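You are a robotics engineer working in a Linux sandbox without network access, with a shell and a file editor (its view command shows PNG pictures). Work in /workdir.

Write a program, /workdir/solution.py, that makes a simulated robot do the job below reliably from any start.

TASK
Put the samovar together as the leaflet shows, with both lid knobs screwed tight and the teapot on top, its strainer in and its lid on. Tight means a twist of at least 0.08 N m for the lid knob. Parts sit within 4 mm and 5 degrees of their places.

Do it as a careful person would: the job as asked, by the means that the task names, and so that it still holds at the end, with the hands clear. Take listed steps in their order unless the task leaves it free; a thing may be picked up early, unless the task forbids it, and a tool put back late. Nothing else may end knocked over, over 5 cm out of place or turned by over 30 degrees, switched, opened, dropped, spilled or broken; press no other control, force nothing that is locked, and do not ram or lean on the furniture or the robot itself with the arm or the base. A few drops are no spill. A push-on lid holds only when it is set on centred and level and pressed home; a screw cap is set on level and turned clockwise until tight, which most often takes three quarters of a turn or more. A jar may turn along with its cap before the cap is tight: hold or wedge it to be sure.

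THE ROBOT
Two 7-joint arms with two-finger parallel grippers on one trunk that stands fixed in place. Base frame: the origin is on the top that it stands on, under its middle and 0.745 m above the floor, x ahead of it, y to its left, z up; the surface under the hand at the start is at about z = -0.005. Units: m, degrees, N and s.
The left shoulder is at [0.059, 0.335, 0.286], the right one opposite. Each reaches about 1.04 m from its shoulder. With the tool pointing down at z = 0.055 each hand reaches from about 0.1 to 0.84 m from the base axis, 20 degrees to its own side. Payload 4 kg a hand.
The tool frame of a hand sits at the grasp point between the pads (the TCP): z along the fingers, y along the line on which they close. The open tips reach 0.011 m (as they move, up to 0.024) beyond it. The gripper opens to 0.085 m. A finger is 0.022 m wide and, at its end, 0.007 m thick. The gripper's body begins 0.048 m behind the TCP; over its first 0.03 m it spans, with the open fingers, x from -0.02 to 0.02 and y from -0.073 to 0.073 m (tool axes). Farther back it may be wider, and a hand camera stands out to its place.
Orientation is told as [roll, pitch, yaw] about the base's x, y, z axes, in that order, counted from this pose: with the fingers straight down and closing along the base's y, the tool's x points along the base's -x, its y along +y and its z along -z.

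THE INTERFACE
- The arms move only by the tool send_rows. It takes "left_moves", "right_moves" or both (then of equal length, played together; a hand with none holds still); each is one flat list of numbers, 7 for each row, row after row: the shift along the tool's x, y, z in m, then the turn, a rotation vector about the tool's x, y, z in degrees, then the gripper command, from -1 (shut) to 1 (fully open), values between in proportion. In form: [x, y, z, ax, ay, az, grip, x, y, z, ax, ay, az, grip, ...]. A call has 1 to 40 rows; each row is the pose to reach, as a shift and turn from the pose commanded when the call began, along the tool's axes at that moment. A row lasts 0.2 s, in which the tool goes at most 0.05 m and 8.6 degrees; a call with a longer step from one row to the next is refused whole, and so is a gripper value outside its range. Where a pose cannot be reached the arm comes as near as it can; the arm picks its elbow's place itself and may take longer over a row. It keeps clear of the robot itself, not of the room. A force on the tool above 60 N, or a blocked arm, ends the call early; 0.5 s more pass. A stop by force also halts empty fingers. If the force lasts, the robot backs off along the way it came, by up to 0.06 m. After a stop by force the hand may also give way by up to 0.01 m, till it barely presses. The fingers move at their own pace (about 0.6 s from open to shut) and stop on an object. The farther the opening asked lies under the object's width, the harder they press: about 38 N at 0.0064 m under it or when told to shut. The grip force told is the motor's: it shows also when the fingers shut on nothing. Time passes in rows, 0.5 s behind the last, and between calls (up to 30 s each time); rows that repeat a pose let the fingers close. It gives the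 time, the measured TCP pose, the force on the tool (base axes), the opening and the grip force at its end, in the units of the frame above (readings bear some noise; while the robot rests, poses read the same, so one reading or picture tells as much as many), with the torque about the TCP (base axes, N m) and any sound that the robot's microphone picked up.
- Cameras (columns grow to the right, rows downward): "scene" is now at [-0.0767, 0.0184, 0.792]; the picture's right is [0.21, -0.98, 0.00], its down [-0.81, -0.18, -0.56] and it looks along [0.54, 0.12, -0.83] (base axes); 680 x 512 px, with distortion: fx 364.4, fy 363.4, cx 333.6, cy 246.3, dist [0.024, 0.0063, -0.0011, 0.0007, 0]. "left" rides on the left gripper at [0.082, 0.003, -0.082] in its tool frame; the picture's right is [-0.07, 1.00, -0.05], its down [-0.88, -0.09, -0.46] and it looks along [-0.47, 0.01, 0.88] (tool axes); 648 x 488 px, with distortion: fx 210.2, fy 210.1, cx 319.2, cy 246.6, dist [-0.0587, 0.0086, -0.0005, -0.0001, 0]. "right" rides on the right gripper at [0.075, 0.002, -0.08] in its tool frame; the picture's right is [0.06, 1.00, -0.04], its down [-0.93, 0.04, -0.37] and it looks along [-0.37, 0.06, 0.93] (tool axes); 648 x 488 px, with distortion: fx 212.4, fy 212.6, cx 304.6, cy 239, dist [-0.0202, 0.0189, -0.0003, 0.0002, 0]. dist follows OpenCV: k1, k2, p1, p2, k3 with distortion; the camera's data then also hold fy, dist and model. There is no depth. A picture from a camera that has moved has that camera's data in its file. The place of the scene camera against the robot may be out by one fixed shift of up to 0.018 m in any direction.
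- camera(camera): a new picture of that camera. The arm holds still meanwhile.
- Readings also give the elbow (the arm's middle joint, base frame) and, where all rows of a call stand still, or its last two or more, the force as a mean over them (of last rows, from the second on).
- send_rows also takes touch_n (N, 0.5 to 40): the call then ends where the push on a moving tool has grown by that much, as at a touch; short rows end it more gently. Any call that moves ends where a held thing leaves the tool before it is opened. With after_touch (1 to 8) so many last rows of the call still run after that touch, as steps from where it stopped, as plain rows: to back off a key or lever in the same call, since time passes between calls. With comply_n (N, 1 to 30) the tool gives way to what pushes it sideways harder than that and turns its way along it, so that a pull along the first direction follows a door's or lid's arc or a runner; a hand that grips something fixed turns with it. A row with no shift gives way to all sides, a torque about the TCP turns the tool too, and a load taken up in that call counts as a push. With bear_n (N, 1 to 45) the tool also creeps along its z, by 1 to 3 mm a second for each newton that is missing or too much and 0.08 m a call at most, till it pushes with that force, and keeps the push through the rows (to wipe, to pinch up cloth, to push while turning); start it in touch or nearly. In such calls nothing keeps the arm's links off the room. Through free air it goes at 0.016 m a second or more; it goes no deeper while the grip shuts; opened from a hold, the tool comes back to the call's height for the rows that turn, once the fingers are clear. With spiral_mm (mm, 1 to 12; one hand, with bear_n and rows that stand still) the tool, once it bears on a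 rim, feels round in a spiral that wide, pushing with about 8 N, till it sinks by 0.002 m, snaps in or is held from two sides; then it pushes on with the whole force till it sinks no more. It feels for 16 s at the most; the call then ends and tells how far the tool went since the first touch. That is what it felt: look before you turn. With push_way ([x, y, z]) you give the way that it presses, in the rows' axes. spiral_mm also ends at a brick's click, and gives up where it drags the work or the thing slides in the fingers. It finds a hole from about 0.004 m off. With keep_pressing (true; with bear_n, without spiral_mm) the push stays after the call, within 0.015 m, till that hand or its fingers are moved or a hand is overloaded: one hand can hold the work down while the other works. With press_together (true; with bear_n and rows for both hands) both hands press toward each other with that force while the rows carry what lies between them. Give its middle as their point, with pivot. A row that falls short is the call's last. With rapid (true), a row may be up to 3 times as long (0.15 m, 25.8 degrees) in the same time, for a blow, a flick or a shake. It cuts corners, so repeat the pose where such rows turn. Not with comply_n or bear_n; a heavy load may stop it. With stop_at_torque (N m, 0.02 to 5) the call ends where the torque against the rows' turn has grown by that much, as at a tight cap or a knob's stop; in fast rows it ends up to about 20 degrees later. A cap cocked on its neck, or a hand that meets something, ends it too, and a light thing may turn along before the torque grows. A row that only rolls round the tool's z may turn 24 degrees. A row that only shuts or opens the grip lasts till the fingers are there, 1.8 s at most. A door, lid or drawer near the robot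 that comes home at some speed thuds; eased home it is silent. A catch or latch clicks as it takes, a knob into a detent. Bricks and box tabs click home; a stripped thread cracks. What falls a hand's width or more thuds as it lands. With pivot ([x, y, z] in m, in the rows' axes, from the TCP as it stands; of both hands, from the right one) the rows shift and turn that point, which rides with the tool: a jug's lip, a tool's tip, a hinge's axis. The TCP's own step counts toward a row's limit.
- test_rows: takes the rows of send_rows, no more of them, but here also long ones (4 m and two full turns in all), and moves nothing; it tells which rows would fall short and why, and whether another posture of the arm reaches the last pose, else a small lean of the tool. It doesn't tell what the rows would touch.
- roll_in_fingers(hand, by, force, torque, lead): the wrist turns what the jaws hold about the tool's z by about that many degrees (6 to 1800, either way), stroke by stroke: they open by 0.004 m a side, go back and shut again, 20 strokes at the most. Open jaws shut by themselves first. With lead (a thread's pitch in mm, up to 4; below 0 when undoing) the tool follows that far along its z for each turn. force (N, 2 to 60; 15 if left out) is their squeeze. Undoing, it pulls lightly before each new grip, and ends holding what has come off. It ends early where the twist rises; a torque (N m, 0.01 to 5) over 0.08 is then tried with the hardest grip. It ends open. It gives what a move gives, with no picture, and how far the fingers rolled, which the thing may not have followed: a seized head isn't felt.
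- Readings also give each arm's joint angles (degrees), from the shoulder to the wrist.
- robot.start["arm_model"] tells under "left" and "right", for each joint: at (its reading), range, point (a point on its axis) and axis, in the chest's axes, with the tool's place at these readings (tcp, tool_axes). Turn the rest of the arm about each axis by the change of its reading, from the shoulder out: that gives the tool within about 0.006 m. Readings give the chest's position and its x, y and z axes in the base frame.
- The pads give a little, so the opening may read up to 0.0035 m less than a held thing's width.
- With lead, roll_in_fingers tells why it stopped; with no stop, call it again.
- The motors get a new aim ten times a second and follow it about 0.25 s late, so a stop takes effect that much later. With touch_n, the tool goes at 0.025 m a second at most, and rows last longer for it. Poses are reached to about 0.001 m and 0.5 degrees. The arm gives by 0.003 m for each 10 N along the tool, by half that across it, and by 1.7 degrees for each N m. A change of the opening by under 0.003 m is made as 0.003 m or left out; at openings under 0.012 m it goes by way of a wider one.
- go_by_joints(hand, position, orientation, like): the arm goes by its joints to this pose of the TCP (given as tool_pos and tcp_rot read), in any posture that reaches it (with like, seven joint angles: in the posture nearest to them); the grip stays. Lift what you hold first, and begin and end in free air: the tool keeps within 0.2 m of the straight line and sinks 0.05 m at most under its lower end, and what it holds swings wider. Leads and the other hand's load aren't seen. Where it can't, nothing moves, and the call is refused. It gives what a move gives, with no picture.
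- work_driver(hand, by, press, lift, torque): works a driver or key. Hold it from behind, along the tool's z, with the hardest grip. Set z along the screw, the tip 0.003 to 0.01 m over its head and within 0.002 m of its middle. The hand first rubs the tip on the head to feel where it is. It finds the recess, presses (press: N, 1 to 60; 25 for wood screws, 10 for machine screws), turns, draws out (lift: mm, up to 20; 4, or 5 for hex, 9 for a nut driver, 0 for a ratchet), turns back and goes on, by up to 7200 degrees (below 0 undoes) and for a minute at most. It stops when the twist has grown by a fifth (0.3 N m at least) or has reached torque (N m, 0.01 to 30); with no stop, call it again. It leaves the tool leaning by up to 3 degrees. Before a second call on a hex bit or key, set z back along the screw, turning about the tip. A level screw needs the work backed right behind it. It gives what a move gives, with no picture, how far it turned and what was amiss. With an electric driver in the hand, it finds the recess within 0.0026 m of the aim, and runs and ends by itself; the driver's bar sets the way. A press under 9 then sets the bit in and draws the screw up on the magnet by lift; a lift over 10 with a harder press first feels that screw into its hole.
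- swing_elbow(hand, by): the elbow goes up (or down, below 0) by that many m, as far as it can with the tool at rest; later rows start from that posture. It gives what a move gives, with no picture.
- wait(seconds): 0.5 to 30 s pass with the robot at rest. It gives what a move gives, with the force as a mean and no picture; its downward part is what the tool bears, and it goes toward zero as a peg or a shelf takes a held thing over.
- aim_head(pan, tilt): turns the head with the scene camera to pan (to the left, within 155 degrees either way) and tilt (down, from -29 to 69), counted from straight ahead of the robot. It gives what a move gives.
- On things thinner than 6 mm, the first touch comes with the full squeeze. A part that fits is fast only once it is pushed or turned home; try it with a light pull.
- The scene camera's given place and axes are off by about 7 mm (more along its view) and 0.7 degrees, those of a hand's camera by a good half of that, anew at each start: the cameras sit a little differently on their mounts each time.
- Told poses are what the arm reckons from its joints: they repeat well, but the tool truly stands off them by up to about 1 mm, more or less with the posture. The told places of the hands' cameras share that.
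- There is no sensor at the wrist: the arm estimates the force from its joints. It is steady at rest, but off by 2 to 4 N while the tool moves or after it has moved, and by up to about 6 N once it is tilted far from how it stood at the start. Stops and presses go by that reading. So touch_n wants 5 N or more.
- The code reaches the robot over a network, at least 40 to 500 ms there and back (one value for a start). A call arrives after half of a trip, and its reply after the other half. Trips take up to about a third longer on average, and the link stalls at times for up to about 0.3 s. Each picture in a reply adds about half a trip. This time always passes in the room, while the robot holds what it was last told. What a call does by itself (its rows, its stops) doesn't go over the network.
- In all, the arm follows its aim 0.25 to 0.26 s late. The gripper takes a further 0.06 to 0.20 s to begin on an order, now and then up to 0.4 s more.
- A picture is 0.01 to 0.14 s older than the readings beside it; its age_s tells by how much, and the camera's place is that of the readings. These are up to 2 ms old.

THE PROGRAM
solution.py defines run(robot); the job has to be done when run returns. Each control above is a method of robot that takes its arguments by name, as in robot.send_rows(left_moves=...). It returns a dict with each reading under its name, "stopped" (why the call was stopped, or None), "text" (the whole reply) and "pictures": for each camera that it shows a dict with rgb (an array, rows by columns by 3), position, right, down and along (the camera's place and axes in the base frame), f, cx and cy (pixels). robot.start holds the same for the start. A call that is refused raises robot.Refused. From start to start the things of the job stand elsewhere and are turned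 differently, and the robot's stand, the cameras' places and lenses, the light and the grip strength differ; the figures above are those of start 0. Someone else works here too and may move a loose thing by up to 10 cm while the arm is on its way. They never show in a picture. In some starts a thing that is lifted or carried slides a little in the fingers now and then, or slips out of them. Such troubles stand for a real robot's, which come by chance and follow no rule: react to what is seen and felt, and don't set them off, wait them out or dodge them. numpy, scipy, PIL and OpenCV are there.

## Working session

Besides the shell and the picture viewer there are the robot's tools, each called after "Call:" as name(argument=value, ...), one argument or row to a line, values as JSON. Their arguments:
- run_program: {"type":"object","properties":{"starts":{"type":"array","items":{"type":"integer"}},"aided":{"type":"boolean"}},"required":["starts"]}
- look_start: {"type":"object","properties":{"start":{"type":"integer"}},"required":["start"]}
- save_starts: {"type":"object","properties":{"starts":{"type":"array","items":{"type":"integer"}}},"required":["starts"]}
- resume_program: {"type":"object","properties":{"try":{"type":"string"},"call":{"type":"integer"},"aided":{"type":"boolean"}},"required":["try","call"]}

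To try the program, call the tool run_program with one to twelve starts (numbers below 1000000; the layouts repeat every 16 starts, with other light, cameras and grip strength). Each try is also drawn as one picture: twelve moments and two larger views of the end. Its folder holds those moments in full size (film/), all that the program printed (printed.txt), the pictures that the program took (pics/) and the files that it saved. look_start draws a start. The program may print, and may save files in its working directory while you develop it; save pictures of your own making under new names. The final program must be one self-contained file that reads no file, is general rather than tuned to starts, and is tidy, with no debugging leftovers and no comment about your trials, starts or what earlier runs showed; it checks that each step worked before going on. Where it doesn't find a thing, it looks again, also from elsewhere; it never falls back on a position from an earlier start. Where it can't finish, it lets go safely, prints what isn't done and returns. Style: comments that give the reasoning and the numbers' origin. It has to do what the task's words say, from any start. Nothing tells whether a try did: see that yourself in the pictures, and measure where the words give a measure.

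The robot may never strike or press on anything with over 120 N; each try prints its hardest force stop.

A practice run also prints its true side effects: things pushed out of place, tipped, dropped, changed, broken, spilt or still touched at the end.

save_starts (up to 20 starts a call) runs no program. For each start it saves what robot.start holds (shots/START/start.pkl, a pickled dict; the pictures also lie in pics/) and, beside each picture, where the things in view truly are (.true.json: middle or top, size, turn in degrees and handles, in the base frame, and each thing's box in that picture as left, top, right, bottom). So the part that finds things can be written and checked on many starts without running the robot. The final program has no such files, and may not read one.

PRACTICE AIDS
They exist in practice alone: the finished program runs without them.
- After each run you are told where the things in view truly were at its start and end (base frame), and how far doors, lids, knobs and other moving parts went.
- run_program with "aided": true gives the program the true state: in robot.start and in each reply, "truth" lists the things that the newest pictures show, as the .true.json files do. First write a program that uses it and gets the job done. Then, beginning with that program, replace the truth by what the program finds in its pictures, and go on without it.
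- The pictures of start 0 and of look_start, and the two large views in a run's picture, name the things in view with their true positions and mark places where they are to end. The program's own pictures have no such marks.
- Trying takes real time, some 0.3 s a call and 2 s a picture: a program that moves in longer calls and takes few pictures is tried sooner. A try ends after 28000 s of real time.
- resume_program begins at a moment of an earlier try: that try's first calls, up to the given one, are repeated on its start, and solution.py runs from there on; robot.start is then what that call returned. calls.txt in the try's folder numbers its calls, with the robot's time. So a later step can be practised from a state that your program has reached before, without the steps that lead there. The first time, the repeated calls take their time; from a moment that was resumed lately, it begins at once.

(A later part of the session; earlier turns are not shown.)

```bash
cd /workdir; cat src/80_job.py
```

```text
# --------------------------------------------------------------------------------------
# The job
# --------------------------------------------------------------------------------------

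# base: what a part sits on. place: where its foot belongs in that one's frame. depth: how far it goes in or over.
# mate: the small feature that takes it, if there is one.
Seat = collections.namedtuple("Seat", "base place depth mate", defaults=[None])

ON_SEAT = 0.008  # no part can lie still this near to its place without being on its seat
SLIDE = 0.008  # a held thing may have slid down this far without being seen to
PITCH = 0.001  # of the studs' thread
THREAD = 0.003  # a knob slips 8 mm over its stud, and is tight after this much more
STROKE = 110  # the last joint goes this far either way in a free stroke


def seats_of(scene):
    """The leaflet's steps, in its order."""
    return {scene.tap: Seat(scene.body, (0, -0.1213, 0.073), 0.02, SOCKET),
            scene.lid: Seat(scene.body, (0, 0, 0.153), 0.007),
            **{knob: Seat(scene.lid, (x, 0, 0.01), 0.012, stud) for knob, (x, stud) in zip(scene.knobs, STUDS)},
            scene.crown: Seat(scene.lid, (0, 0, 0.01), 0.026),
            scene.teapot: Seat(scene.crown, (0, 0, 0.034), 0.016),
            scene.strainer: Seat(scene.teapot, (0, 0, 0.042), 0.03),
            scene.teapot_lid: Seat(scene.strainer, (0, 0, 0.0315), 0.007)}


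class Job:
    """Puts the samovar together."""

    def __init__(self, robot):
        self.robot = robot
        self.arms = [Arm(robot, "left"), Arm(robot, "right")]
        self.mounts = dict.fromkeys(("left", "right", "scene"), shift())
        self.scene = None
        self.seats = {}  # by part, in the leaflet's order
        self.built = []  # the parts that are on the samovar
        self.tight = set()  # the knobs that have been felt to come tight
        self.goes = collections.Counter()  # how often each part has been set on
        self.busy = None  # the arm that is not parked
        self.studied = None  # the arm and the mate for which the samovar was last measured
        # Wide views come from these sides in turn: the camera's lean, its bearing and its roll.
        self.sides = collections.deque([(18, 180, 0), (22, 90, -80), (12, 180, 140), (22, -90, 80), (18, 0, 0)])

    # ---- Moving and looking ----

    def obstacles(self, arm):
        if self.scene is None:  # nothing on the table is higher than the leaflet
            return Solids(arm.neighbour + self.fixtures() + [box((-2, 2), (-2, 2), (-0.1, 0.28))])
        return Solids(arm.neighbour + self.scene.floor() + self.scene.obstacles(arm.held))

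    def fixtures(self):
        """The robot's own arm bases, and the head's post with its foot."""
        solids = [box((-0.15, 0.02), (-0.06, 0.06), (-0.1, 1)), box((-0.15, 0.09), (-0.06, 0.06), (-0.1, 0.14))]
        for x, y, z in (arm.shoulder for arm in self.arms):
            solids += [cylinder(0.048, -0.1, z, x, y), cylinder(0.085, z - 0.09, z + 0.06, x, y),
                       box((x - 0.057, x + 0.057), (y - 0.057, y + 0.057), (-0.1, 0.004))]
        return solids

    def travel(self, arm, goal, opening=None):
        """Moves one arm through free air; the other waits at its side."""
        if self.busy not in (None, arm):
            self.park(self.busy)
        self.busy = arm
        arm.neighbour, = (other.solids() for other in self.arms if other is not arm)
        solids = self.obstacles(arm)
        if abs(wrap(arm.joints[0] * arm.signs[0] - arm.posture(arm.aim)[0])) > 60:
            # While the upper arm is near upright, the first and third joints can wind up against each other.
            q = np.clip(arm.posture(shift(z=max(0.42 - arm.aim[2, 3], 0)) @ arm.aim), JOINTS_LOW, JOINTS_HIGH)
            arm.travel(arm.pose_at(q), solids)
            arm.command("go_by_joints", position=arm.reply[arm.name + "_tool_pos"],
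                        orientation=arm.reply[arm.name + "_tcp_rot"], like=(q * arm.signs).tolist())
        arm.travel(goal, solids, opening)

    def park(self, arm):
        side = np.sign(arm.shoulder[1])
        self.travel(arm, shift(0.36, 0.64 * side, 0.4) @ turn(z=180 + 45 * side) @ FINGERS_DOWN, OPEN)
        self.busy = None
        for one, other in itertools.permutations(self.arms):
            one.neighbour = other.solids()

    def handiest(self, place):
        """The arm that has a place nearest to the middle of its reach; in doubt the one at work."""
        return min(self.arms, key=lambda arm: abs(math.dist(place, arm.shoulder) - 0.55) - 0.15 * (arm is self.busy))

    def look(self, arm=None):
        camera = arm.name if arm else "scene"
        picture = self.robot.camera(camera=camera)["pictures"][camera]
        return View(camera, picture, self.mounts[camera], *((arm.pose, arm.opening) if arm else ()))

    def overlook(self, arm, targets):
        """Wide views from 0.44 m, each from another side and with the camera rolled another way."""
        views = []
        for target, (lean, bearing, roll) in zip(targets, self.sides):
            out = (target - arm.shoulder) * [1, 1, 0]
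            way = (turn(z=heading(out) + bearing) @ turn(y=lean))[:3, 2]
            # The part of the picture that the fingers leave free lies about 16 degrees off the tool's axis.
            tool = swing(UP, way) @ turn(z=heading(out) + 180 + roll) @ FINGERS_DOWN @ turn(y=16)
            for pull in np.arange(0, 0.4, 0.03) * np.sign(np.linalg.norm(out) - 0.42):  # toward the mid reach
                tool[:3, 3] = target - pull * unit(out) + 0.44 * way - tool[:3, :3] @ EYE
                tool[2, 3] = max(tool[2, 3], 0.325)
                if arm.ease(tool) > 3 and arm.gap(tool, hand_points(OPEN), self.obstacles(arm)) > 0.01:
                    if attempt(self.travel, arm, tool, OPEN):  # the other views can do without this one
                        views.append(self.look(arm))
                    break
        return views

    def survey(self, board):
        """Views of the whole board from the head and from both hands."""
        views = []
        for arm in self.arms:
            views += self.overlook(arm, carry(board, np.outer([-0.25, -0.08, 0, 0.08, 0.25], [1, 0, 0])))
        self.park(self.arms[-1])
        return views + [self.look()]

    def get_bearings(self):
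        """Finds the board, sets the cameras right by it, and finds the things."""
        for arm in self.arms:
            self.park(arm)
        for pan in (None, 0, 30, -30):
            if pan is not None:
                self.robot.aim_head(pan=pan, tilt=55)
            board = find_board(self.look())
            if board is None:
                continue
            views = self.survey(board)
            try:
                board, self.mounts = calibrate(views, board)
            except Trouble as trouble:
                print(f"Looking again: {trouble}.")
                continue
            scene = Scene(board, views, self.fixtures())
            scene.take_stock(views)
            if scene.body.pose is not None:
                break
        else:
            raise Trouble("the board with the samovar's body was not found")
        self.scene, self.seats = scene, seats_of(scene)

    def seek(self, thing):
        """Looks for a missing thing from new sides: round where it was, then under the samovar and everywhere."""
        scene, views = self.scene, []
        self.sides.rotate(2)
        if len(thing.misses) == 1:
            last = thing.misses[0] * [1, 1, 0]
            views += self.overlook(self.handiest(last), [last] * 4) + [self.look()]
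            scene.review(views)
            if scene.search(thing, views, last, (0.2, 0.2)):
                return
        if thing.misses and thing is not scene.body:
            for place in carry(scene.body.pose, circle(0.05, 0.025, 5)):
                views += self.close_views(self.handiest(place), place, 0.28, 1)
        views += self.survey(scene.board)
        scene.review(views)
        # Where it was found before and was not, there is something that only looks like it.
        if not scene.search(thing, views, None, (0.68, 0.45), thing.misses[1:], 0.25):
            del thing.misses[1:]
            raise Trouble(f"the {thing.kind.name} was not found")

    def close_views(self, arm, target, back, count, *without):
        views = []
        for tool in vantages(self.scene, arm, target, back, count + 2, self.scene.others(*without)):
            if len(views) < count and attempt(self.travel, arm, tool, OPEN):
                views.append(self.look(arm))
        return views

    def study(self, arm, thing):
        """Measures a loose thing from close by, with the arm that is to take it: each arm errs in its own way."""
        views = self.close_views(arm, thing.middle, 0.06 + 0.6 * thing.kind.radius, 2, thing)
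        if not (views and (self.scene.pin_down(thing, views) or self.scene.pin_askew(thing, views))):
            raise thing.lost()
        thing.views, thing.misses = views, []
        if thing.kind is KNOB and np.linalg.norm(self.offset(thing)) < ON_SEAT:  # lifted, it might take the lid along
            self.count_on(thing)

    def study_seat(self, arm, part):
        """Measures the samovar from round the place where a part is to go."""
        scene, seat = self.scene, self.seats[part]
        target = self.due(part)[:3, 3] + UP * seat.depth
        back = 0.12 if seat.base is scene.body else 0.05 if seat.mate else 0.07
        views = self.close_views(arm, target + 0.002 * UP, back, 3 if seat.mate else 2, part)
        self.refit(views)
        if seat.mate:
            seat.base.pose = fit(views, seat.mate, seat.base.pose, shift(*target), MATE, scene.others(), 0.002)
        self.studied = arm, seat.mate

    def inspect(self, arm, part):
        """Measures a part that has been set on. One that hangs askew or stands beside its seat is loose again.

        A free fit always does a little better than a level one, by up to 0.04; it has to do better than that
        to be believed. A knob is too round to show a tilt at all, and its stud keeps it upright.
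        """
        scene, kind = self.scene, part.kind
        back = 0.12 if self.seats[part].base is scene.body else 0.07
        views = self.close_views(arm, carry(self.due(part), 2 * kind.middle), back, 2, part)
        self.refit(views, part)
        if not (scene.pin_askew(part, views) or part in self.tight):
            raise part.lost()
        part.views, self.studied = views, (arm, None)
        free = part.pose
        raised = kind is not KNOB and max(self.offset(part)[2] / 0.003, tilt_of(free) / 4) > self.leeway(part)
        if raised:
            score = functools.partial(likeness, views, kind.shape, others=scene.others(part))
            raised = not self.level(part, views) or score(free) > score(part.pose) + 0.05
        else:
            self.level(part, views)
        if part not in self.tight and (raised or np.linalg.norm(self.offset(part)) > ON_SEAT):
            part.pose = free
            self.built.remove(part)
            raise Trouble(f"the {kind.name} hangs askew")
        self.turn_lid_by_knobs()

    def refit(self, views, *without):
        """Fits the samovar again, from the bottom up."""
        if not views:
            raise Trouble("the hand gets no view of the samovar")
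        body = self.scene.body
        if not self.level(body, views):
            raise body.lost()
        for part in self.built:
            if part not in without:
                self.level(part, views)
        self.turn_lid_by_knobs()

    def level(self, thing, views):
        """Fits a thing that is known to sit level on its seat; what it bears moves along. Tells whether it shows."""
        shape, others = thing.kind.shape, self.scene.others(thing)
        height = (self.due(thing) if thing in self.seats else self.scene.board)[2, 3]
        pose = moved_to(levelled(thing.pose), (*thing.middle[:2], height))
        for reach in (0.008, 0.003) if thing.kind is BODY else (0.004,):
            pose = fit(views, shape, pose, shift(*thing.middle), SEATED, others, reach)
        if likeness(views, shape, pose, others) < 0.4:
            return False
        riders = [thing]
        for part in self.built:
            if self.seats[part].base in riders:
                riders.append(part)
                part.pose = shift(*(pose[:3, 3] - thing.middle)[:2]) @ part.pose
        thing.pose = pose
        return True

    def turn_lid_by_knobs(self):
        """Once a knob is on, it shows the lid's turn better than the studs do."""
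        lid = self.scene.lid
        ways = [(knob.middle - lid.middle) * self.seats[knob].place[0] for knob in self.tight if knob.views]
        if ways:
            lid.pose = lid.pose @ turn(z=wrap(heading(sum(ways)) - heading(lid.pose[:, 0])))

    # ---- Planning ----

    def due(self, part):
        """Where a part belongs: level on its base, and turned as the body is or so that it looks the same."""
        base, place = self.seats[part][:2]
        yaw = heading(self.scene.body.pose[:, 0])
        if part in self.built:
            own = heading(part.pose[:, 0])
            yaw = own + wrap(yaw - own, part.kind.period) if part.kind.period else own
        return shift(*carry(levelled(base.pose), place)) @ turn(z=yaw)

    def aim_for(self, part):
        """Where a part is set. From the teapot up the seats have 2 mm of play, which must not add up to one side."""
        body, due = self.scene.body, self.due(part)
        if self.seats[part].base in (body, self.scene.lid):
            return due
        return shift(*np.clip((body.middle - due[:3, 3])[:2] / 2, -0.0007, 0.0007)) @ due

    def offset(self, part):
        """From where a part's middle belongs to where it is."""
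        return part.middle - carry(self.due(part), part.kind.middle)

    def count_on(self, part):
        """Counts a part as being on the samovar."""
        self.built = [other for other in self.seats if other is part or other in self.built]

    def leeway(self, part):
        """A part that measures a little off each time it is set on is rather measured amiss than set amiss."""
        return 1 + 0.4 * max(self.goes[part] - 1, 0)

    def sits(self, part):
        """Whether a part has been seen in its place, well within the task's 4 mm and 5 degrees."""
        if part not in self.built or self.scene.body.pose is None:
            return False
        if any(self.seats[other].base is part and other.kind is not KNOB for other in self.built):
            return True  # it was, before the next part went on top
        if not part.views or part.kind is KNOB:
            return bool(part.views) and part in self.tight
        off = inverse(self.due(part)) @ part.pose
        return max(math.hypot(*off[:2, 3]) / 0.0033, abs(heading(off[:, 0])) / 2.7) < self.leeway(part)

    def next_move(self, part):
        """Plans a part's next move, and tells whether it ends on the samovar.
< truncated lines 291-320 >
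...lf, part):
        """Plans a part's next move on what the arm that makes it has measured itself."""
        for _ in range(6):
            plan, last = self.next_move(part)
            arm = plan.arm if plan else self.handiest(part.middle)
            if plan and last and part not in self.built and self.studied != (arm, self.seats[part].mate):
                self.study_seat(arm, part)
            elif not part.views or plan and part.views[0].camera != arm.name:
                (self.inspect if part in self.built else self.study)(arm, part)
            else:
                break
        if not plan:
            part.views = []
            raise Trouble(f"no hand can take the {part.kind.name} where it lies")
        return plan, last

    # ---- Handling ----

    def feel(self, arm, tool, step, force):
        """Moves straight to a pose, or to the first touch on the way. Tells whether it touched."""
        stopped = arm.play(between(arm.aim, tool, step), touch_n=force)
        if stopped and "force" not in stopped:
            raise Trouble(f"the {arm.name} arm stopped: {stopped}")
        return bool(stopped)

    def confirm(self, arm, thing):
        """Makes sure with one more picture that a thing is still where it was measured."""
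        if not still_there(self.look(arm), thing, self.scene.others(thing)):
            raise Trouble(f"the {thing.kind.name} has shifted") if thing in self.built else thing.lost()

    def close_on(self, arm, thing, grasp):
        arm.grip(0)
        if abs(arm.opening - grasp.width) > 0.0035:
            raise Trouble(f"the fingers shut to {arm.opening * 1000:.0f} mm on the {thing.kind.name}")

    def pick(self, arm, thing, grasp, centred):
        """Takes hold of a thing. If it has to be `centred`, it is first pinched crosswise."""
        scene, tool, opening = self.scene, thing.pose @ grasp.pose, grasp.width + GAPE
        first = tool
        if centred:
            solids = Solids(scene.obstacles(thing)), Solids(scene.floor())
            worths = {side: comfort(arm, tool[None] @ turn(z=side))[0]
                      + min(room(arm, tool @ turn(z=side * k), grasp.width, GAPE, *solids) for k in (0.3, 0.6, 1))
                      for side in (-90, 90)}
            if max(worths.values()) > -math.inf:
                first = tool @ turn(z=max(worths, key=worths.get))
        thing.views = []
        thing.tries.append((arm, tool))
        self.travel(arm, first @ shift(z=-BACK), opening)
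        self.confirm(arm, thing)
        arm.width = opening - LOOSE
        if self.feel(arm, first, 0.005, 10):
            raise Trouble(f"the fingers met something on their way to the {thing.kind.name}")
        self.confirm(arm, thing)
        if first is not tool:
            self.close_on(arm, thing, grasp)
            arm.grip(grasp.width + LOOSE)
            arm.go(tool)
        self.close_on(arm, thing, grasp)
        # The pads centre and align the thing; in their own plane it stays where it was.
        x, _, z = carry(inverse(arm.pose), tool[:3, 3]) * [first is tool, 0, 1]
        arm.held, arm.hold, arm.width = thing, shift(x, 0, z) @ inverse(grasp.pose), arm.opening
        arm.source = self.way_out(arm), tool

    def push(self, thing, arm, first, last):
        """Pushes a thing along with the shut fingers, as far as it goes easily."""
        thing.views = []
        self.travel(arm, first @ shift(z=-BACK), 0)
        if not self.feel(arm, first, 0.005, 10):
            self.feel(arm, last, 0.003, 10)
            arm.go(between(arm.aim, first, 0.012)[0])
        arm.go(arm.aim @ shift(z=-BACK), 0.012)

    def way_out(self, arm):
        """Where the held thing is free to rise: straight above, or else out from under an overhang."""
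        solids, points = self.obstacles(arm), arm.points()
        tools = [shift(z=LIFT) @ arm.aim]
        tools += [shift(z=0.006) @ arm.aim @ shift(z=-back) for back in (0.03, 0.06, 0.09, 0.12)]
        tools += [shift(*way) @ arm.aim for far, up in ((0.02, LIFT), (0.05, LIFT), (0.05, 0.02), (0.1, 0.003))
                  for way in circle(far, up, 12)]
        gaps = []
        for tool in tools:
            way = between(arm.aim, tool, 0.01) if gaps else []  # the straight lift may begin inside a seat
            free = all(arm.gap(pose, points, solids) > -0.001 for pose in way)
            gaps.append(min(arm.gap(shift(z=0.02 * k) @ tool, points, solids) for k in range(7)) if free else -math.inf)
            if gaps[-1] > 0.008:
                break
        return tools[np.argmax(gaps)]

    def bring(self, arm, tool):
        """Lifts the held thing and brings the tool to a pose.

        The board lies along the table's edge. While the thing is still low, it is drawn in toward the board's
        middle line as far as there is room, so that it stays on the table if it slips out.
        """
        def roomy(pose):
            return all(arm.ease(shift(z=up) @ pose) > 3 and arm.gap(shift(z=up) @ pose, points, solids) > 0.025
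                       for up in (0, 0.05, 0.1, 0.15))

        arm.go(self.way_out(arm), 0.012)
        board, solids, points = self.scene.board, self.obstacles(arm), arm.points()
        out = -carry(inverse(board), arm.aim[:3, 3])[1]
        inward = [shift(*far * board[:3, 1]) @ arm.aim for far in np.arange(0.02, out, 0.02)]
        for pose in list(itertools.takewhile(roomy, inward))[-1:]:
            arm.go(pose)
        self.travel(arm, tool)

    def check_hold(self, arm):
        """Sees how the thing now sits in the fingers; it may have slid on the way."""
        view, thing = self.look(arm), arm.held
        shape, pads = thing.kind.shape, arm.pose @ shift(z=0.015)
        kept = fit([view], shape, arm.pose @ arm.hold, pads, PINCHED, (), 0.002)
        slid = fit([view], shape, fit([view], shape, kept, pads, SLID, (), 0.008), pads, SLID, (), 0.003)
        pose = max(kept, slid, key=lambda pose: likeness([view], shape, pose) + 0.12 * (pose is kept))
        if abs(arm.opening - arm.width) > 0.0035 or likeness([view], shape, pose) < 0.3:
            raise Trouble(f"the {thing.kind.name} does not sit in the fingers as it should")
        arm.hold = inverse(arm.pose) @ pose
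        return view

    def lower(self, arm, goal, height):
        """Lowers the held thing from a height to its goal, by touch. Gives how far short of it it stopped."""
        tool = goal @ inverse(arm.hold)
        arm.go(shift(z=height) @ tool, 0.003)
        tool = shift(*(arm.aim - arm.pose)[:2, 3]) @ tool  # friction keeps the arm up to 1 mm off its aim
        arm.go(shift(z=height - 0.001) @ tool)
        self.feel(arm, shift(z=-0.0015) @ tool, 0.002, 6)
        return (arm.pose @ arm.hold)[2, 3] - goal[2, 3]

    def let_go(self, arm):
        """Opens the fingers and draws them back."""
        if arm.held:
            arm.held.pose, arm.held = arm.pose @ arm.hold, None
        width, arm.width = arm.width, None
        arm.grip(width + LOOSE)
        arm.go(arm.aim @ shift(z=-BACK), 0.012)

    def set_down(self, arm, goal):
        """Sets the held thing down on the board."""
        self.bring(arm, shift(z=2 * SLIDE) @ goal @ inverse(arm.hold))
        self.check_hold(arm)
        if self.lower(arm, goal, SLIDE) > SLIDE:
            raise Trouble(f"the {arm.held.kind.name} met something over the board")
        self.let_go(arm)

    def seat(self, arm, goal):
        """Sets the held part on the samovar. Where it stops on a rim, it is lifted and tried a little aside."""
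        scene, part = self.scene, arm.held
        depth = self.seats[part].depth
        if part.kind is KNOB:
            goal, depth = shift(z=THREAD) @ goal, depth - THREAD
        self.bring(arm, shift(z=depth + 2 * SLIDE) @ goal @ inverse(arm.hold))
        view = self.check_hold(arm)
        if not self.built and not still_there(view, scene.body, [Thing(part.kind, arm.pose @ arm.hold)]):
            raise Trouble("the body has shifted")  # while it is bare, it is a loose thing like the others
        asides = [*circle(0.0009, 0, 6), *circle(0.0017, 0, 12)] if part.kind is KNOB else circle(0.0015, 0, 5)
        for aside in [np.zeros(3), *asides]:
            if self.lower(arm, shift(*aside) @ goal, depth + SLIDE) < 0.004 * self.leeway(part):
                return self.count_on(part)
        raise Trouble(f"the {part.kind.name} does not go down to its seat")

    def run_down(self, arm):
        """Runs the knob between the fingers down to half a turn short of tight, and ends open.

        These strokes keep to one axis. The wrist's own wander by a few mm, and would drag the loose lid along.
        """
        angle, left = arm.posture(arm.aim)[6], 360 * THREAD / PITCH - 180
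        middle = arm.aim @ turn(z=-angle)  # with the last joint at 0

        def stroke(begin, end, lead):
            angles = np.linspace(begin, end, math.ceil(abs(end - begin) / 8.4) + 1)
            return [middle @ shift(z=lead * (a - begin) / 360) @ turn(z=a) for a in angles]

        while left > 30:
            by = np.clip(STROKE - angle, 0, left)
            # Turning back, the joint's own friction shows as up to 0.3 N m.
            left = 0 if arm.play(stroke(angle, angle + by, PITCH), stop_at_torque=0.42) else left - by
            middle = middle @ shift(z=PITCH * by / 360)
            arm.grip(arm.width + LOOSE)
            angle = -STROKE if left > 30 else -80
            arm.play(stroke(heading((inverse(middle) @ arm.aim)[:, 0]), angle, 0))
            if left > 30:
                arm.grip(arm.width - 0.003)

    def screw(self, arm):
        """Screws the knob between the fingers tight.

        The wrist is asked for twice the task's 0.08 N m, since the arm only estimates it.
        """
        knob, arm.held = arm.held, None
        knob.pose = self.due(knob)
        self.run_down(arm)
        rolls = (arm.command("roll_in_fingers", by=720, force=20, torque=0.16, lead=PITCH * 1000) for _ in range(2))
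        if not any("twist" in (roll["stopped"] or "") for roll in rolls):
            raise Trouble("the knob did not come tight")
        self.tight.add(knob)
        # The twist turns the loose lid a few degrees. A pinch along its rim draws the knob back in line,
        # and a degree further, which the lid takes up by sliding within its play.
        arm.grip(arm.width + LOOSE)
        lid = self.due(self.scene.lid) @ turn(z=1)
        place = carry(lid, self.seats[knob].place)
        tools = [arm.aim @ turn(z=wrap(heading(arm.aim[:, 0]) - heading(lid[:, 0]) + flip)) for flip in (0, 180)]
        tool = min(tools, key=lambda tool: abs(arm.posture(tool)[6]) + angle_apart(arm.aim, tool))
        arm.go(moved_to(tool, (*place[:2], tool[2, 3])))
        arm.grip(arm.width - 0.002)

    # ---- The steps ----

    def advance(self, part):
        """Makes a part's next move toward its place."""
        body = self.scene.body
        if body.pose is None:
            self.seek(body)
            for other in self.built:
                other.pose, other.views = self.due(other), []
        if part.pose is None:
            self.seek(part)
        if part in self.built and not part.views:
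            return self.inspect(self.busy or self.handiest(part.middle), part)
        plan, last = self.prepare(part)
        if isinstance(plan, Push):
            return self.push(part, *plan)
        _, arm, grasp, goal = plan
        self.pick(arm, part, grasp, last and part.kind is KNOB)
        if not last:
            return self.set_down(arm, goal)
        self.studied = None
        self.goes[part] += 1
        if part not in self.built:
            self.seat(arm, goal)
        elif part.kind is not KNOB:  # it is only a little off, and is set right without leaving its seat
            self.lower(arm, self.aim_for(part), 0.0025)
        if part.kind is KNOB:
            self.screw(arm)
        self.let_go(arm)
        for knob in self.tight if part.kind is LID else ():
            knob.pose = self.due(knob)

    def recover(self):
        """After a trouble: gets the hand empty and clear, and notes what has to be looked at again."""
        arm, self.studied = self.busy, None
        self.built = [part for part in self.built if part.pose is not None]
        self.tight &= set(self.built)
        if arm is None or arm.width is None:
            return
        thing = arm.held
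        if thing:
            arm.grip(0)
            if arm.opening < 0.002:
                arm.held = arm.width = None
                return self.note_fall(thing, arm.pose @ arm.hold)
            self.put_back(arm)
        self.let_go(arm)

    def put_back(self, arm):
        """Lowers a thing that may have slid in the fingers, by touch: where it came from, or on a free place."""
        thing = arm.held
        foot = np.array([*thing.middle[:2], carry(thing.pose, thing.kind.skin)[:, 2].min()])
        arm.go(self.way_out(arm), 0.012)
        for place in [shift(*foot), *free_places(self.scene, [arm], thing)]:
            over, down = (shift(*place[:3, 3] - foot) @ tool for tool in arm.source)
            if attempt(self.travel, arm, over):
                return self.feel(arm, down, 0.003, 7)
        raise Trouble(f"the {thing.kind.name} cannot be put down")

    def note_fall(self, thing, pose):
        """A thing has slipped out. From over its seat it may have fallen into it, and it may have hit others."""
        thing.pose = pose
        if math.dist(pose[:2, 3], self.scene.body.pose[:2, 3]) < 0.2:
            for part in self.built:
                part.views = []
        if math.dist(pose[:2, 3], self.due(thing)[:2, 3]) < 0.025:
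            thing.pose = moved_to(levelled(pose), self.due(thing)[:3, 3])
            self.count_on(thing)
        else:
            thing.lost()

    def undone(self):
        return [part for part in self.seats if not self.sits(part)]

    def assemble(self):
        """Works on the first part that does not sit, until all do or one has used up its moves."""
        self.get_bearings()
        moves = collections.Counter()
        while self.undone():
            part = self.undone()[0]
            moves[part] += 1
            if moves[part] > 16:
                raise Trouble(f"the {part.kind.name} could not be put in its place")
            if not attempt(self.advance, part) and not any(attempt(self.recover) for _ in range(3)):
                raise Trouble("the hand could not be got free")


def attempt(step, *arguments):
    """Tells whether a step went through without trouble."""
    try:
        step(*arguments)
    except Trouble as trouble:
        print(f"Trouble: {trouble}.")
        return False
    return True


def run(robot):
    job = Job(robot)
    attempt(job.assemble)
    if job.busy and attempt(job.recover):
        attempt(job.park, job.busy)
    undone = ", ".join(part.kind.name for part in job.undone()) if job.seats else "all steps"
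    print(f"Not done: {undone}." if undone else "The samovar is put together.")
```

```bash
cd /workdir; sed -n 285,325p src/80_job.py; cat runs/030_start303/printed.txt; ls runs/030_start303; cat dev/harness.py
```

```text
            return bool(part.views) and part in self.tight
        off = inverse(self.due(part)) @ part.pose
        return max(math.hypot(*off[:2, 3]) / 0.0033, abs(heading(off[:, 0])) / 2.7) < self.leeway(part)

    def next_move(self, part):
        """Plans a part's next move, and tells whether it ends on the samovar.

        A part that cannot go straight to its seat is first stood on the board; one that is upside down
        is laid on its side before that. The hand leans 45 degrees one way to take it and the other to leave it.
        One that no hand can take where it lies is pushed to where one can.
        """
        scene, kind = self.scene, part.kind
        arms = [(arm, 8 * (arm is self.busy)) for arm in self.arms]
        goals, grasps = [(self.aim_for(part), 0)], kind.grips
        plan = best_plan(scene, arms, part, part.pose, goals, grasps)
        if plan:
            return plan, True
        places, known = free_places(scene, self.arms, part), []
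        for rest in kind.rests:
            stops = [place @ turn(z=yaw) @ rest for place in places
                     for yaw in range(0, 360 if 5 < tilt_of(rest) < 175 else kind.period or 1, 45)]
            onward = [best_plan(scene, arms, part, stop, goals, grasps) for stop in stops]
            stops = [(stop, plan.worth - 150) for stop, plan in zip(stops, onward) if plan]  # no move is worth more
            plan = best_plan(scene, arms, part, part.pose, stops, kind.all_grips)
            if plan:
                return plan, False
            known += sorted(stops, key=lambda stop: -stop[1])[:24 if kind.period else 6]
            goals, grasps = known, kind.all_grips
        for slide in free_slides(scene, part) if part not in scene.samovar() else ():
            if best_plan(scene, arms, part, shift(*slide) @ part.pose, known, grasps):
                push = push_for(scene, self.arms, part, slide)
                if push:
                    return push, False
        return None, False

    def prepare(self, part):
        """Plans a part's next move on what the arm that makes it has measured itself."""
        for _ in range(6):
            plan, last = self.next_move(part)
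            arm = plan.arm if plan else self.handiest(part.middle)
            if plan and last and part not in self.built and self.studied != (arm, self.seats[part].mate):
Trouble: no hand can take the tap handle where it lies.
Trouble: no hand can take the tap handle where it lies.
Trouble: the tap handle is not where it was.
The samovar is put together.
calls.txt
film
film.png
pics
printed.txt
solution.py

# ---- development harness (not part of the final program) ----
import pickle, time, base64, zlib, traceback
np.set_printoptions(precision=4, suppress=True, linewidth=200)
_LOG=open('log.txt','w'); _CALLS=open('replies.pkl','wb'); _S=dict(n=0,t=0.0,truth={},job=None,depth=0,pics=0)
NAMES={'body':'samovar body','lid':'samovar lid','teapot':'dotted teapot','crown':'samovar crown','strainer':'tea strainer','leaflet':'samovar leaflet'}
def log(*a): print(f"{_S['n']:4d} {_S['t']:6.1f}"+' '*_S['depth'],*a,file=_LOG,flush=True)
_print=print
def print(*a,**k):
    _print(*a,**k)
    if 'file' not in k: log('PRINT',*a)
def _true_pose(t):
    p=shift(*t['centre'])@turn(z=t['yaw'])@turn(y=-t['tilt'])@shift(z=-t['size'][2]/2)
    return p@shift(y={'samovar body':0.0355,'samovar leaflet':-0.0965}.get(t['name'],0))
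def err(kind,P):
    ts=_S['truth'].get(NAMES.get(kind.name,kind.name))
    if P is None: return 'None'
    if not ts: return f'{carry(P,kind.middle)} tilt {tilt_of(P):.1f}'
    mid=lambda t:carry(_true_pose(t),kind.middle)
    t=min(ts,key=lambda t:np.linalg.norm(mid(t)-carry(P,kind.middle)))
    return f"err{((carry(P,kind.middle)-mid(t))*1000).round(1)} tilt {tilt_of(P):.1f}/{t['tilt']}"+(f" yaw {wrap(heading(P[:,0])-t['yaw'],kind.period):.1f}" if kind.period else '')
class Logged:
    def __init__(s,robot):
        s.r=robot; s.Refused=robot.Refused; s.start=robot.start; s.note('start',{},robot.start)
    def note(s,name,kw,r):
        slim={k:v for k,v in r.items() if k!='pictures'}
        slim['pictures']={c:{**p,'rgb':cv2.imencode('.png',np.asarray(p['rgb'],np.uint8),[cv2.IMWRITE_PNG_COMPRESSION,1])[1]} for c,p in (r.get('pictures') or {}).items()}
        pickle.dump((_S['n'],name,kw,slim),_CALLS); _CALLS.flush(); _S['t']=r.get('t',_S['t'])
        seen={}
        for t in r.get('truth') or []: seen.setdefault(t['name'],[]).append(t)
        if name=='camera': _S['truth'].update(seen)
        if r.get('stopped') or r.get('heard'): log('!',name,(r.get('stopped') or '')[:150],r.get('heard') or '',r.get('fingers rolled',''))
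    def __getattr__(s,name):
        def call(**kw):
            _S['n']+=1; key=next((k for k in kw if k.endswith('_moves')),None); forced=False
            if name=='send_rows' and _S.get('drop') and len(kw[key])>7*7:
                rows=np.reshape(kw[key],(-1,7)); k=int(_S['rng'].integers(1,max(2,min(len(rows)-4,24)))); rows=rows[:k+4]; rows[k:,6]=1
                kw[key]=rows.ravel().tolist(); _S['drop']=False; forced=True
            r=getattr(s.r,name)(**kw)
            if forced: r={**r,'stopped':'practice drop'}
            s.note(name,kw,r); return r
        return call
def _state(j):
    ix=lambda t:j.scene.things.index(t)
    return dict(n=_S['n'],mounts=j.mounts,board=j.scene.board,tints=j.scene.tints,poses=[t.pose for t in j.scene.things],built=[ix(t) for t in j.built],tight=[ix(t) for t in getattr(j,'tight',[])],
                busy=j.busy and j.busy.name,arms=[(a.aim,a.asked,a.held and ix(a.held),a.hold,a.width) for a in j.arms])
def _restore(j,st):
    j.mounts=st['mounts']; sc=Scene(st['board'],[],j.fixtures()); sc.tints=st['tints']; j.scene=sc; j.seats=seats_of(sc)
    for t,p in zip(sc.things,st['poses']): t.pose=p
    j.built=[sc.things[i] for i in st['built']]; j.tight={sc.things[i] for i in st['tight']};
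    for t in j.built[:-1]: t.views=[collections.namedtuple('V','camera')('old')]
    j.busy=next((a for a in j.arms if a.name==st['busy']),None)
    for a,(aim,asked,held,hold,width) in zip(j.arms,st['arms']): a.aim,a.asked,a.held,a.hold,a.width=aim,asked,held and sc.things[held],hold,width
    _S['n']=st['n']
def _word(x):
    if isinstance(x,Arm): return x.name
    if isinstance(x,Thing): return x.kind.name
    if isinstance(x,Grasp): return f'grasp(w{x.width} tilt {lean_of(x.pose):.0f})'
    if isinstance(x,Plan): return f'plan({x.worth:.0f} {x.arm.name} {_word(x.grasp)} to {x.goal[:3,3].round(3)} tilt {tilt_of(x.goal):.0f})'
    if isinstance(x,Push): return f'push({x.arm.name} lean {lean_of(x.first):.0f} by {(x.last-x.first)[:3,3].round(3)})'
    if isinstance(x,(tuple,list)): return ' '.join(map(_word,x))
    if isinstance(x,(float,np.floating)): return f'{x:.4f}'
    return str(x) if isinstance(x,(bool,int,str,np.bool_)) else ''
_lk=likeness
def likeness(*a,**k):
    _S['like']=_lk(*a,**k); return _S['like']
def _trace(name,after=None):
    f=getattr(Job,name,None)
    if f is None: return
    def g(j,*a,**k):
        if name =='advance': pickle.dump(_state(j),open(f"state{_S['n']:04d}.pkl",'wb')); log('==',name,_word(a))
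        t0=time.process_time(); _S['like']=-1; pre=a[0].hold if name=='check_hold' else None
        try: r=f(j,*a,**k)
        except Trouble as e: log(name,_word(a),'TROUBLE',e,'like %.2f'%_S['like']); raise
        if name not in('advance',): log(name,_word(a),'->',_word(r),after(j,*a,**({'pre':pre} if pre is not None else {})) if after else '',f'[{time.process_time()-t0:.0f}s]'*(time.process_time()-t0>3))
        return r
    setattr(Job,name,g)
_q=lambda a:f'q{(a.joints*a.signs).round().astype(int)} F{np.array(a.reply[a.name+"_force"])}'
_trace('advance'); _trace('push'); _trace('prepare'); _trace('recover'); _trace('note_fall',lambda j,t,p:f'at {p[:3,3]}'); _trace('seek',lambda j,t:err(t.kind,t.pose)+' like %.2f'%_S['like'])
_trace('get_bearings',lambda j:''.join(f'\n      {t.kind.name} {err(t.kind,t.pose)}' for t in j.scene.things))
_trace('study',lambda j,a,t:err(t.kind,t.pose)+f' at {t.middle.round(3)}'+' like %.2f'%_lk(t.views,t.kind.shape,t.pose,j.scene.others(t)))
_trace('level',lambda j,t,v:err(t.kind,t.pose)+' like %.2f'%_S['like'])
def _offs(j): return ' '.join('%s:%.1f/%.1f'%(t.kind.name[:3],1000*math.hypot(*o[:2,3]),heading(o[:,0])) for t in j.built for o in [inverse(j.due(t))@t.pose])
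_trace('study_seat',lambda j,a,p:'base '+err(j.seats[p].base.kind,j.seats[p].base.pose))
_trace('inspect',lambda j,a,p:_offs(j))
_pa=Scene.pin_askew
def _pin(s,t,v,*a):
    r=_pa(s,t,v,*a); log('pin_askew',t.kind.name,r,err(t.kind,t.pose),'like %.2f'%_lk(v,t.kind.shape,t.pose,s.others(t))); return r
Scene.pin_askew=_pin
_st=still_there
def still_there(v,t,o):
    r=_st(v,t,o); P=fit([v],t.kind.shape,t.pose,shift(*t.middle),SEATED,o); log('still_there',t.kind.name,r,'%.1f mm like %.2f'%(1000*distance(P,t.pose),_lk([v],t.kind.shape,P,o))); return r
_trace('close_on',lambda j,a,t,g:f'{a.opening} '+_q(a))
_trace('check_hold',lambda j,a,pre:err(a.held.kind,a.pose@a.hold)+' like %.2f'%_S['like']+f' moved {((carry(a.hold,a.held.kind.middle)-carry(pre,a.held.kind.middle))*1000).round(1)} {turn_of(a.hold@inverse(pre)).round(1)}')
_trace('lower',lambda j,a,g,h:f'off {((a.pose@a.hold-g)[:2,3]*1000).round(1)} '+_q(a))
_trace('screw',lambda j,a,*r:_q(a)+f' z {a.pose[2,3]:.4f}')
_pick=Job.pick
def _p(j,a,*r): _pick(j,a,*r); j.look(a); log('REF',a.name,a.held.kind.name,a.hold.round(5).tolist().__repr__().replace(' ',''))
Job.pick=_p
_bring=Job.bring
def _b(j,a,t):
    name=a.held.kind.name; done=_S.setdefault('dropped',collections.Counter())
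    _S['drop']=done[name]<1+(name=='lid knob') and _S['rng'].random()<DROPS.get(name,0); done[name]+=_S['drop']
    try: _bring(j,a,t)
    finally: _S['drop']=False
Job.bring=_b
_nm=Job.next_move
def _n(j,p):
    if p.kind in (KNOB,TAP) and tilt_of(p.pose)>45 and p.views and not hasattr(p,'pushed'):
        p.pushed=True
        if _S['rng'].random()<DROPS.get('push',0):
            for s in sorted(free_slides(j.scene,p),key=lambda s:math.dist(p.middle+s,j.scene.body.middle))[:12]:
                u=push_for(j.scene,[j.busy],p,s)
                if u: log('practice push',s,p.middle); return u,False
    return _nm(j,p)
Job.next_move=_n
_trace('run_down',lambda j,a:_q(a))
_run=run
def run(robot):
    t0=time.time(); robot=Logged(robot); _S['rng']=np.random.default_rng(1 if RESUME else int(np.asarray(robot.start['pictures']['scene']['rgb'],np.int64).sum()))
    if RESUME:
        Job.get_bearings=lambda j:_restore(j,pickle.loads(zlib.decompress(base64.b64decode(RESUME))))
    try: _run(robot)
    except Exception: log(traceback.format_exc()); _print(traceback.format_exc()[-600:])
    log('END real %.0f s, cpu %.0f s'%(time.time()-t0,time.process_time()))
```

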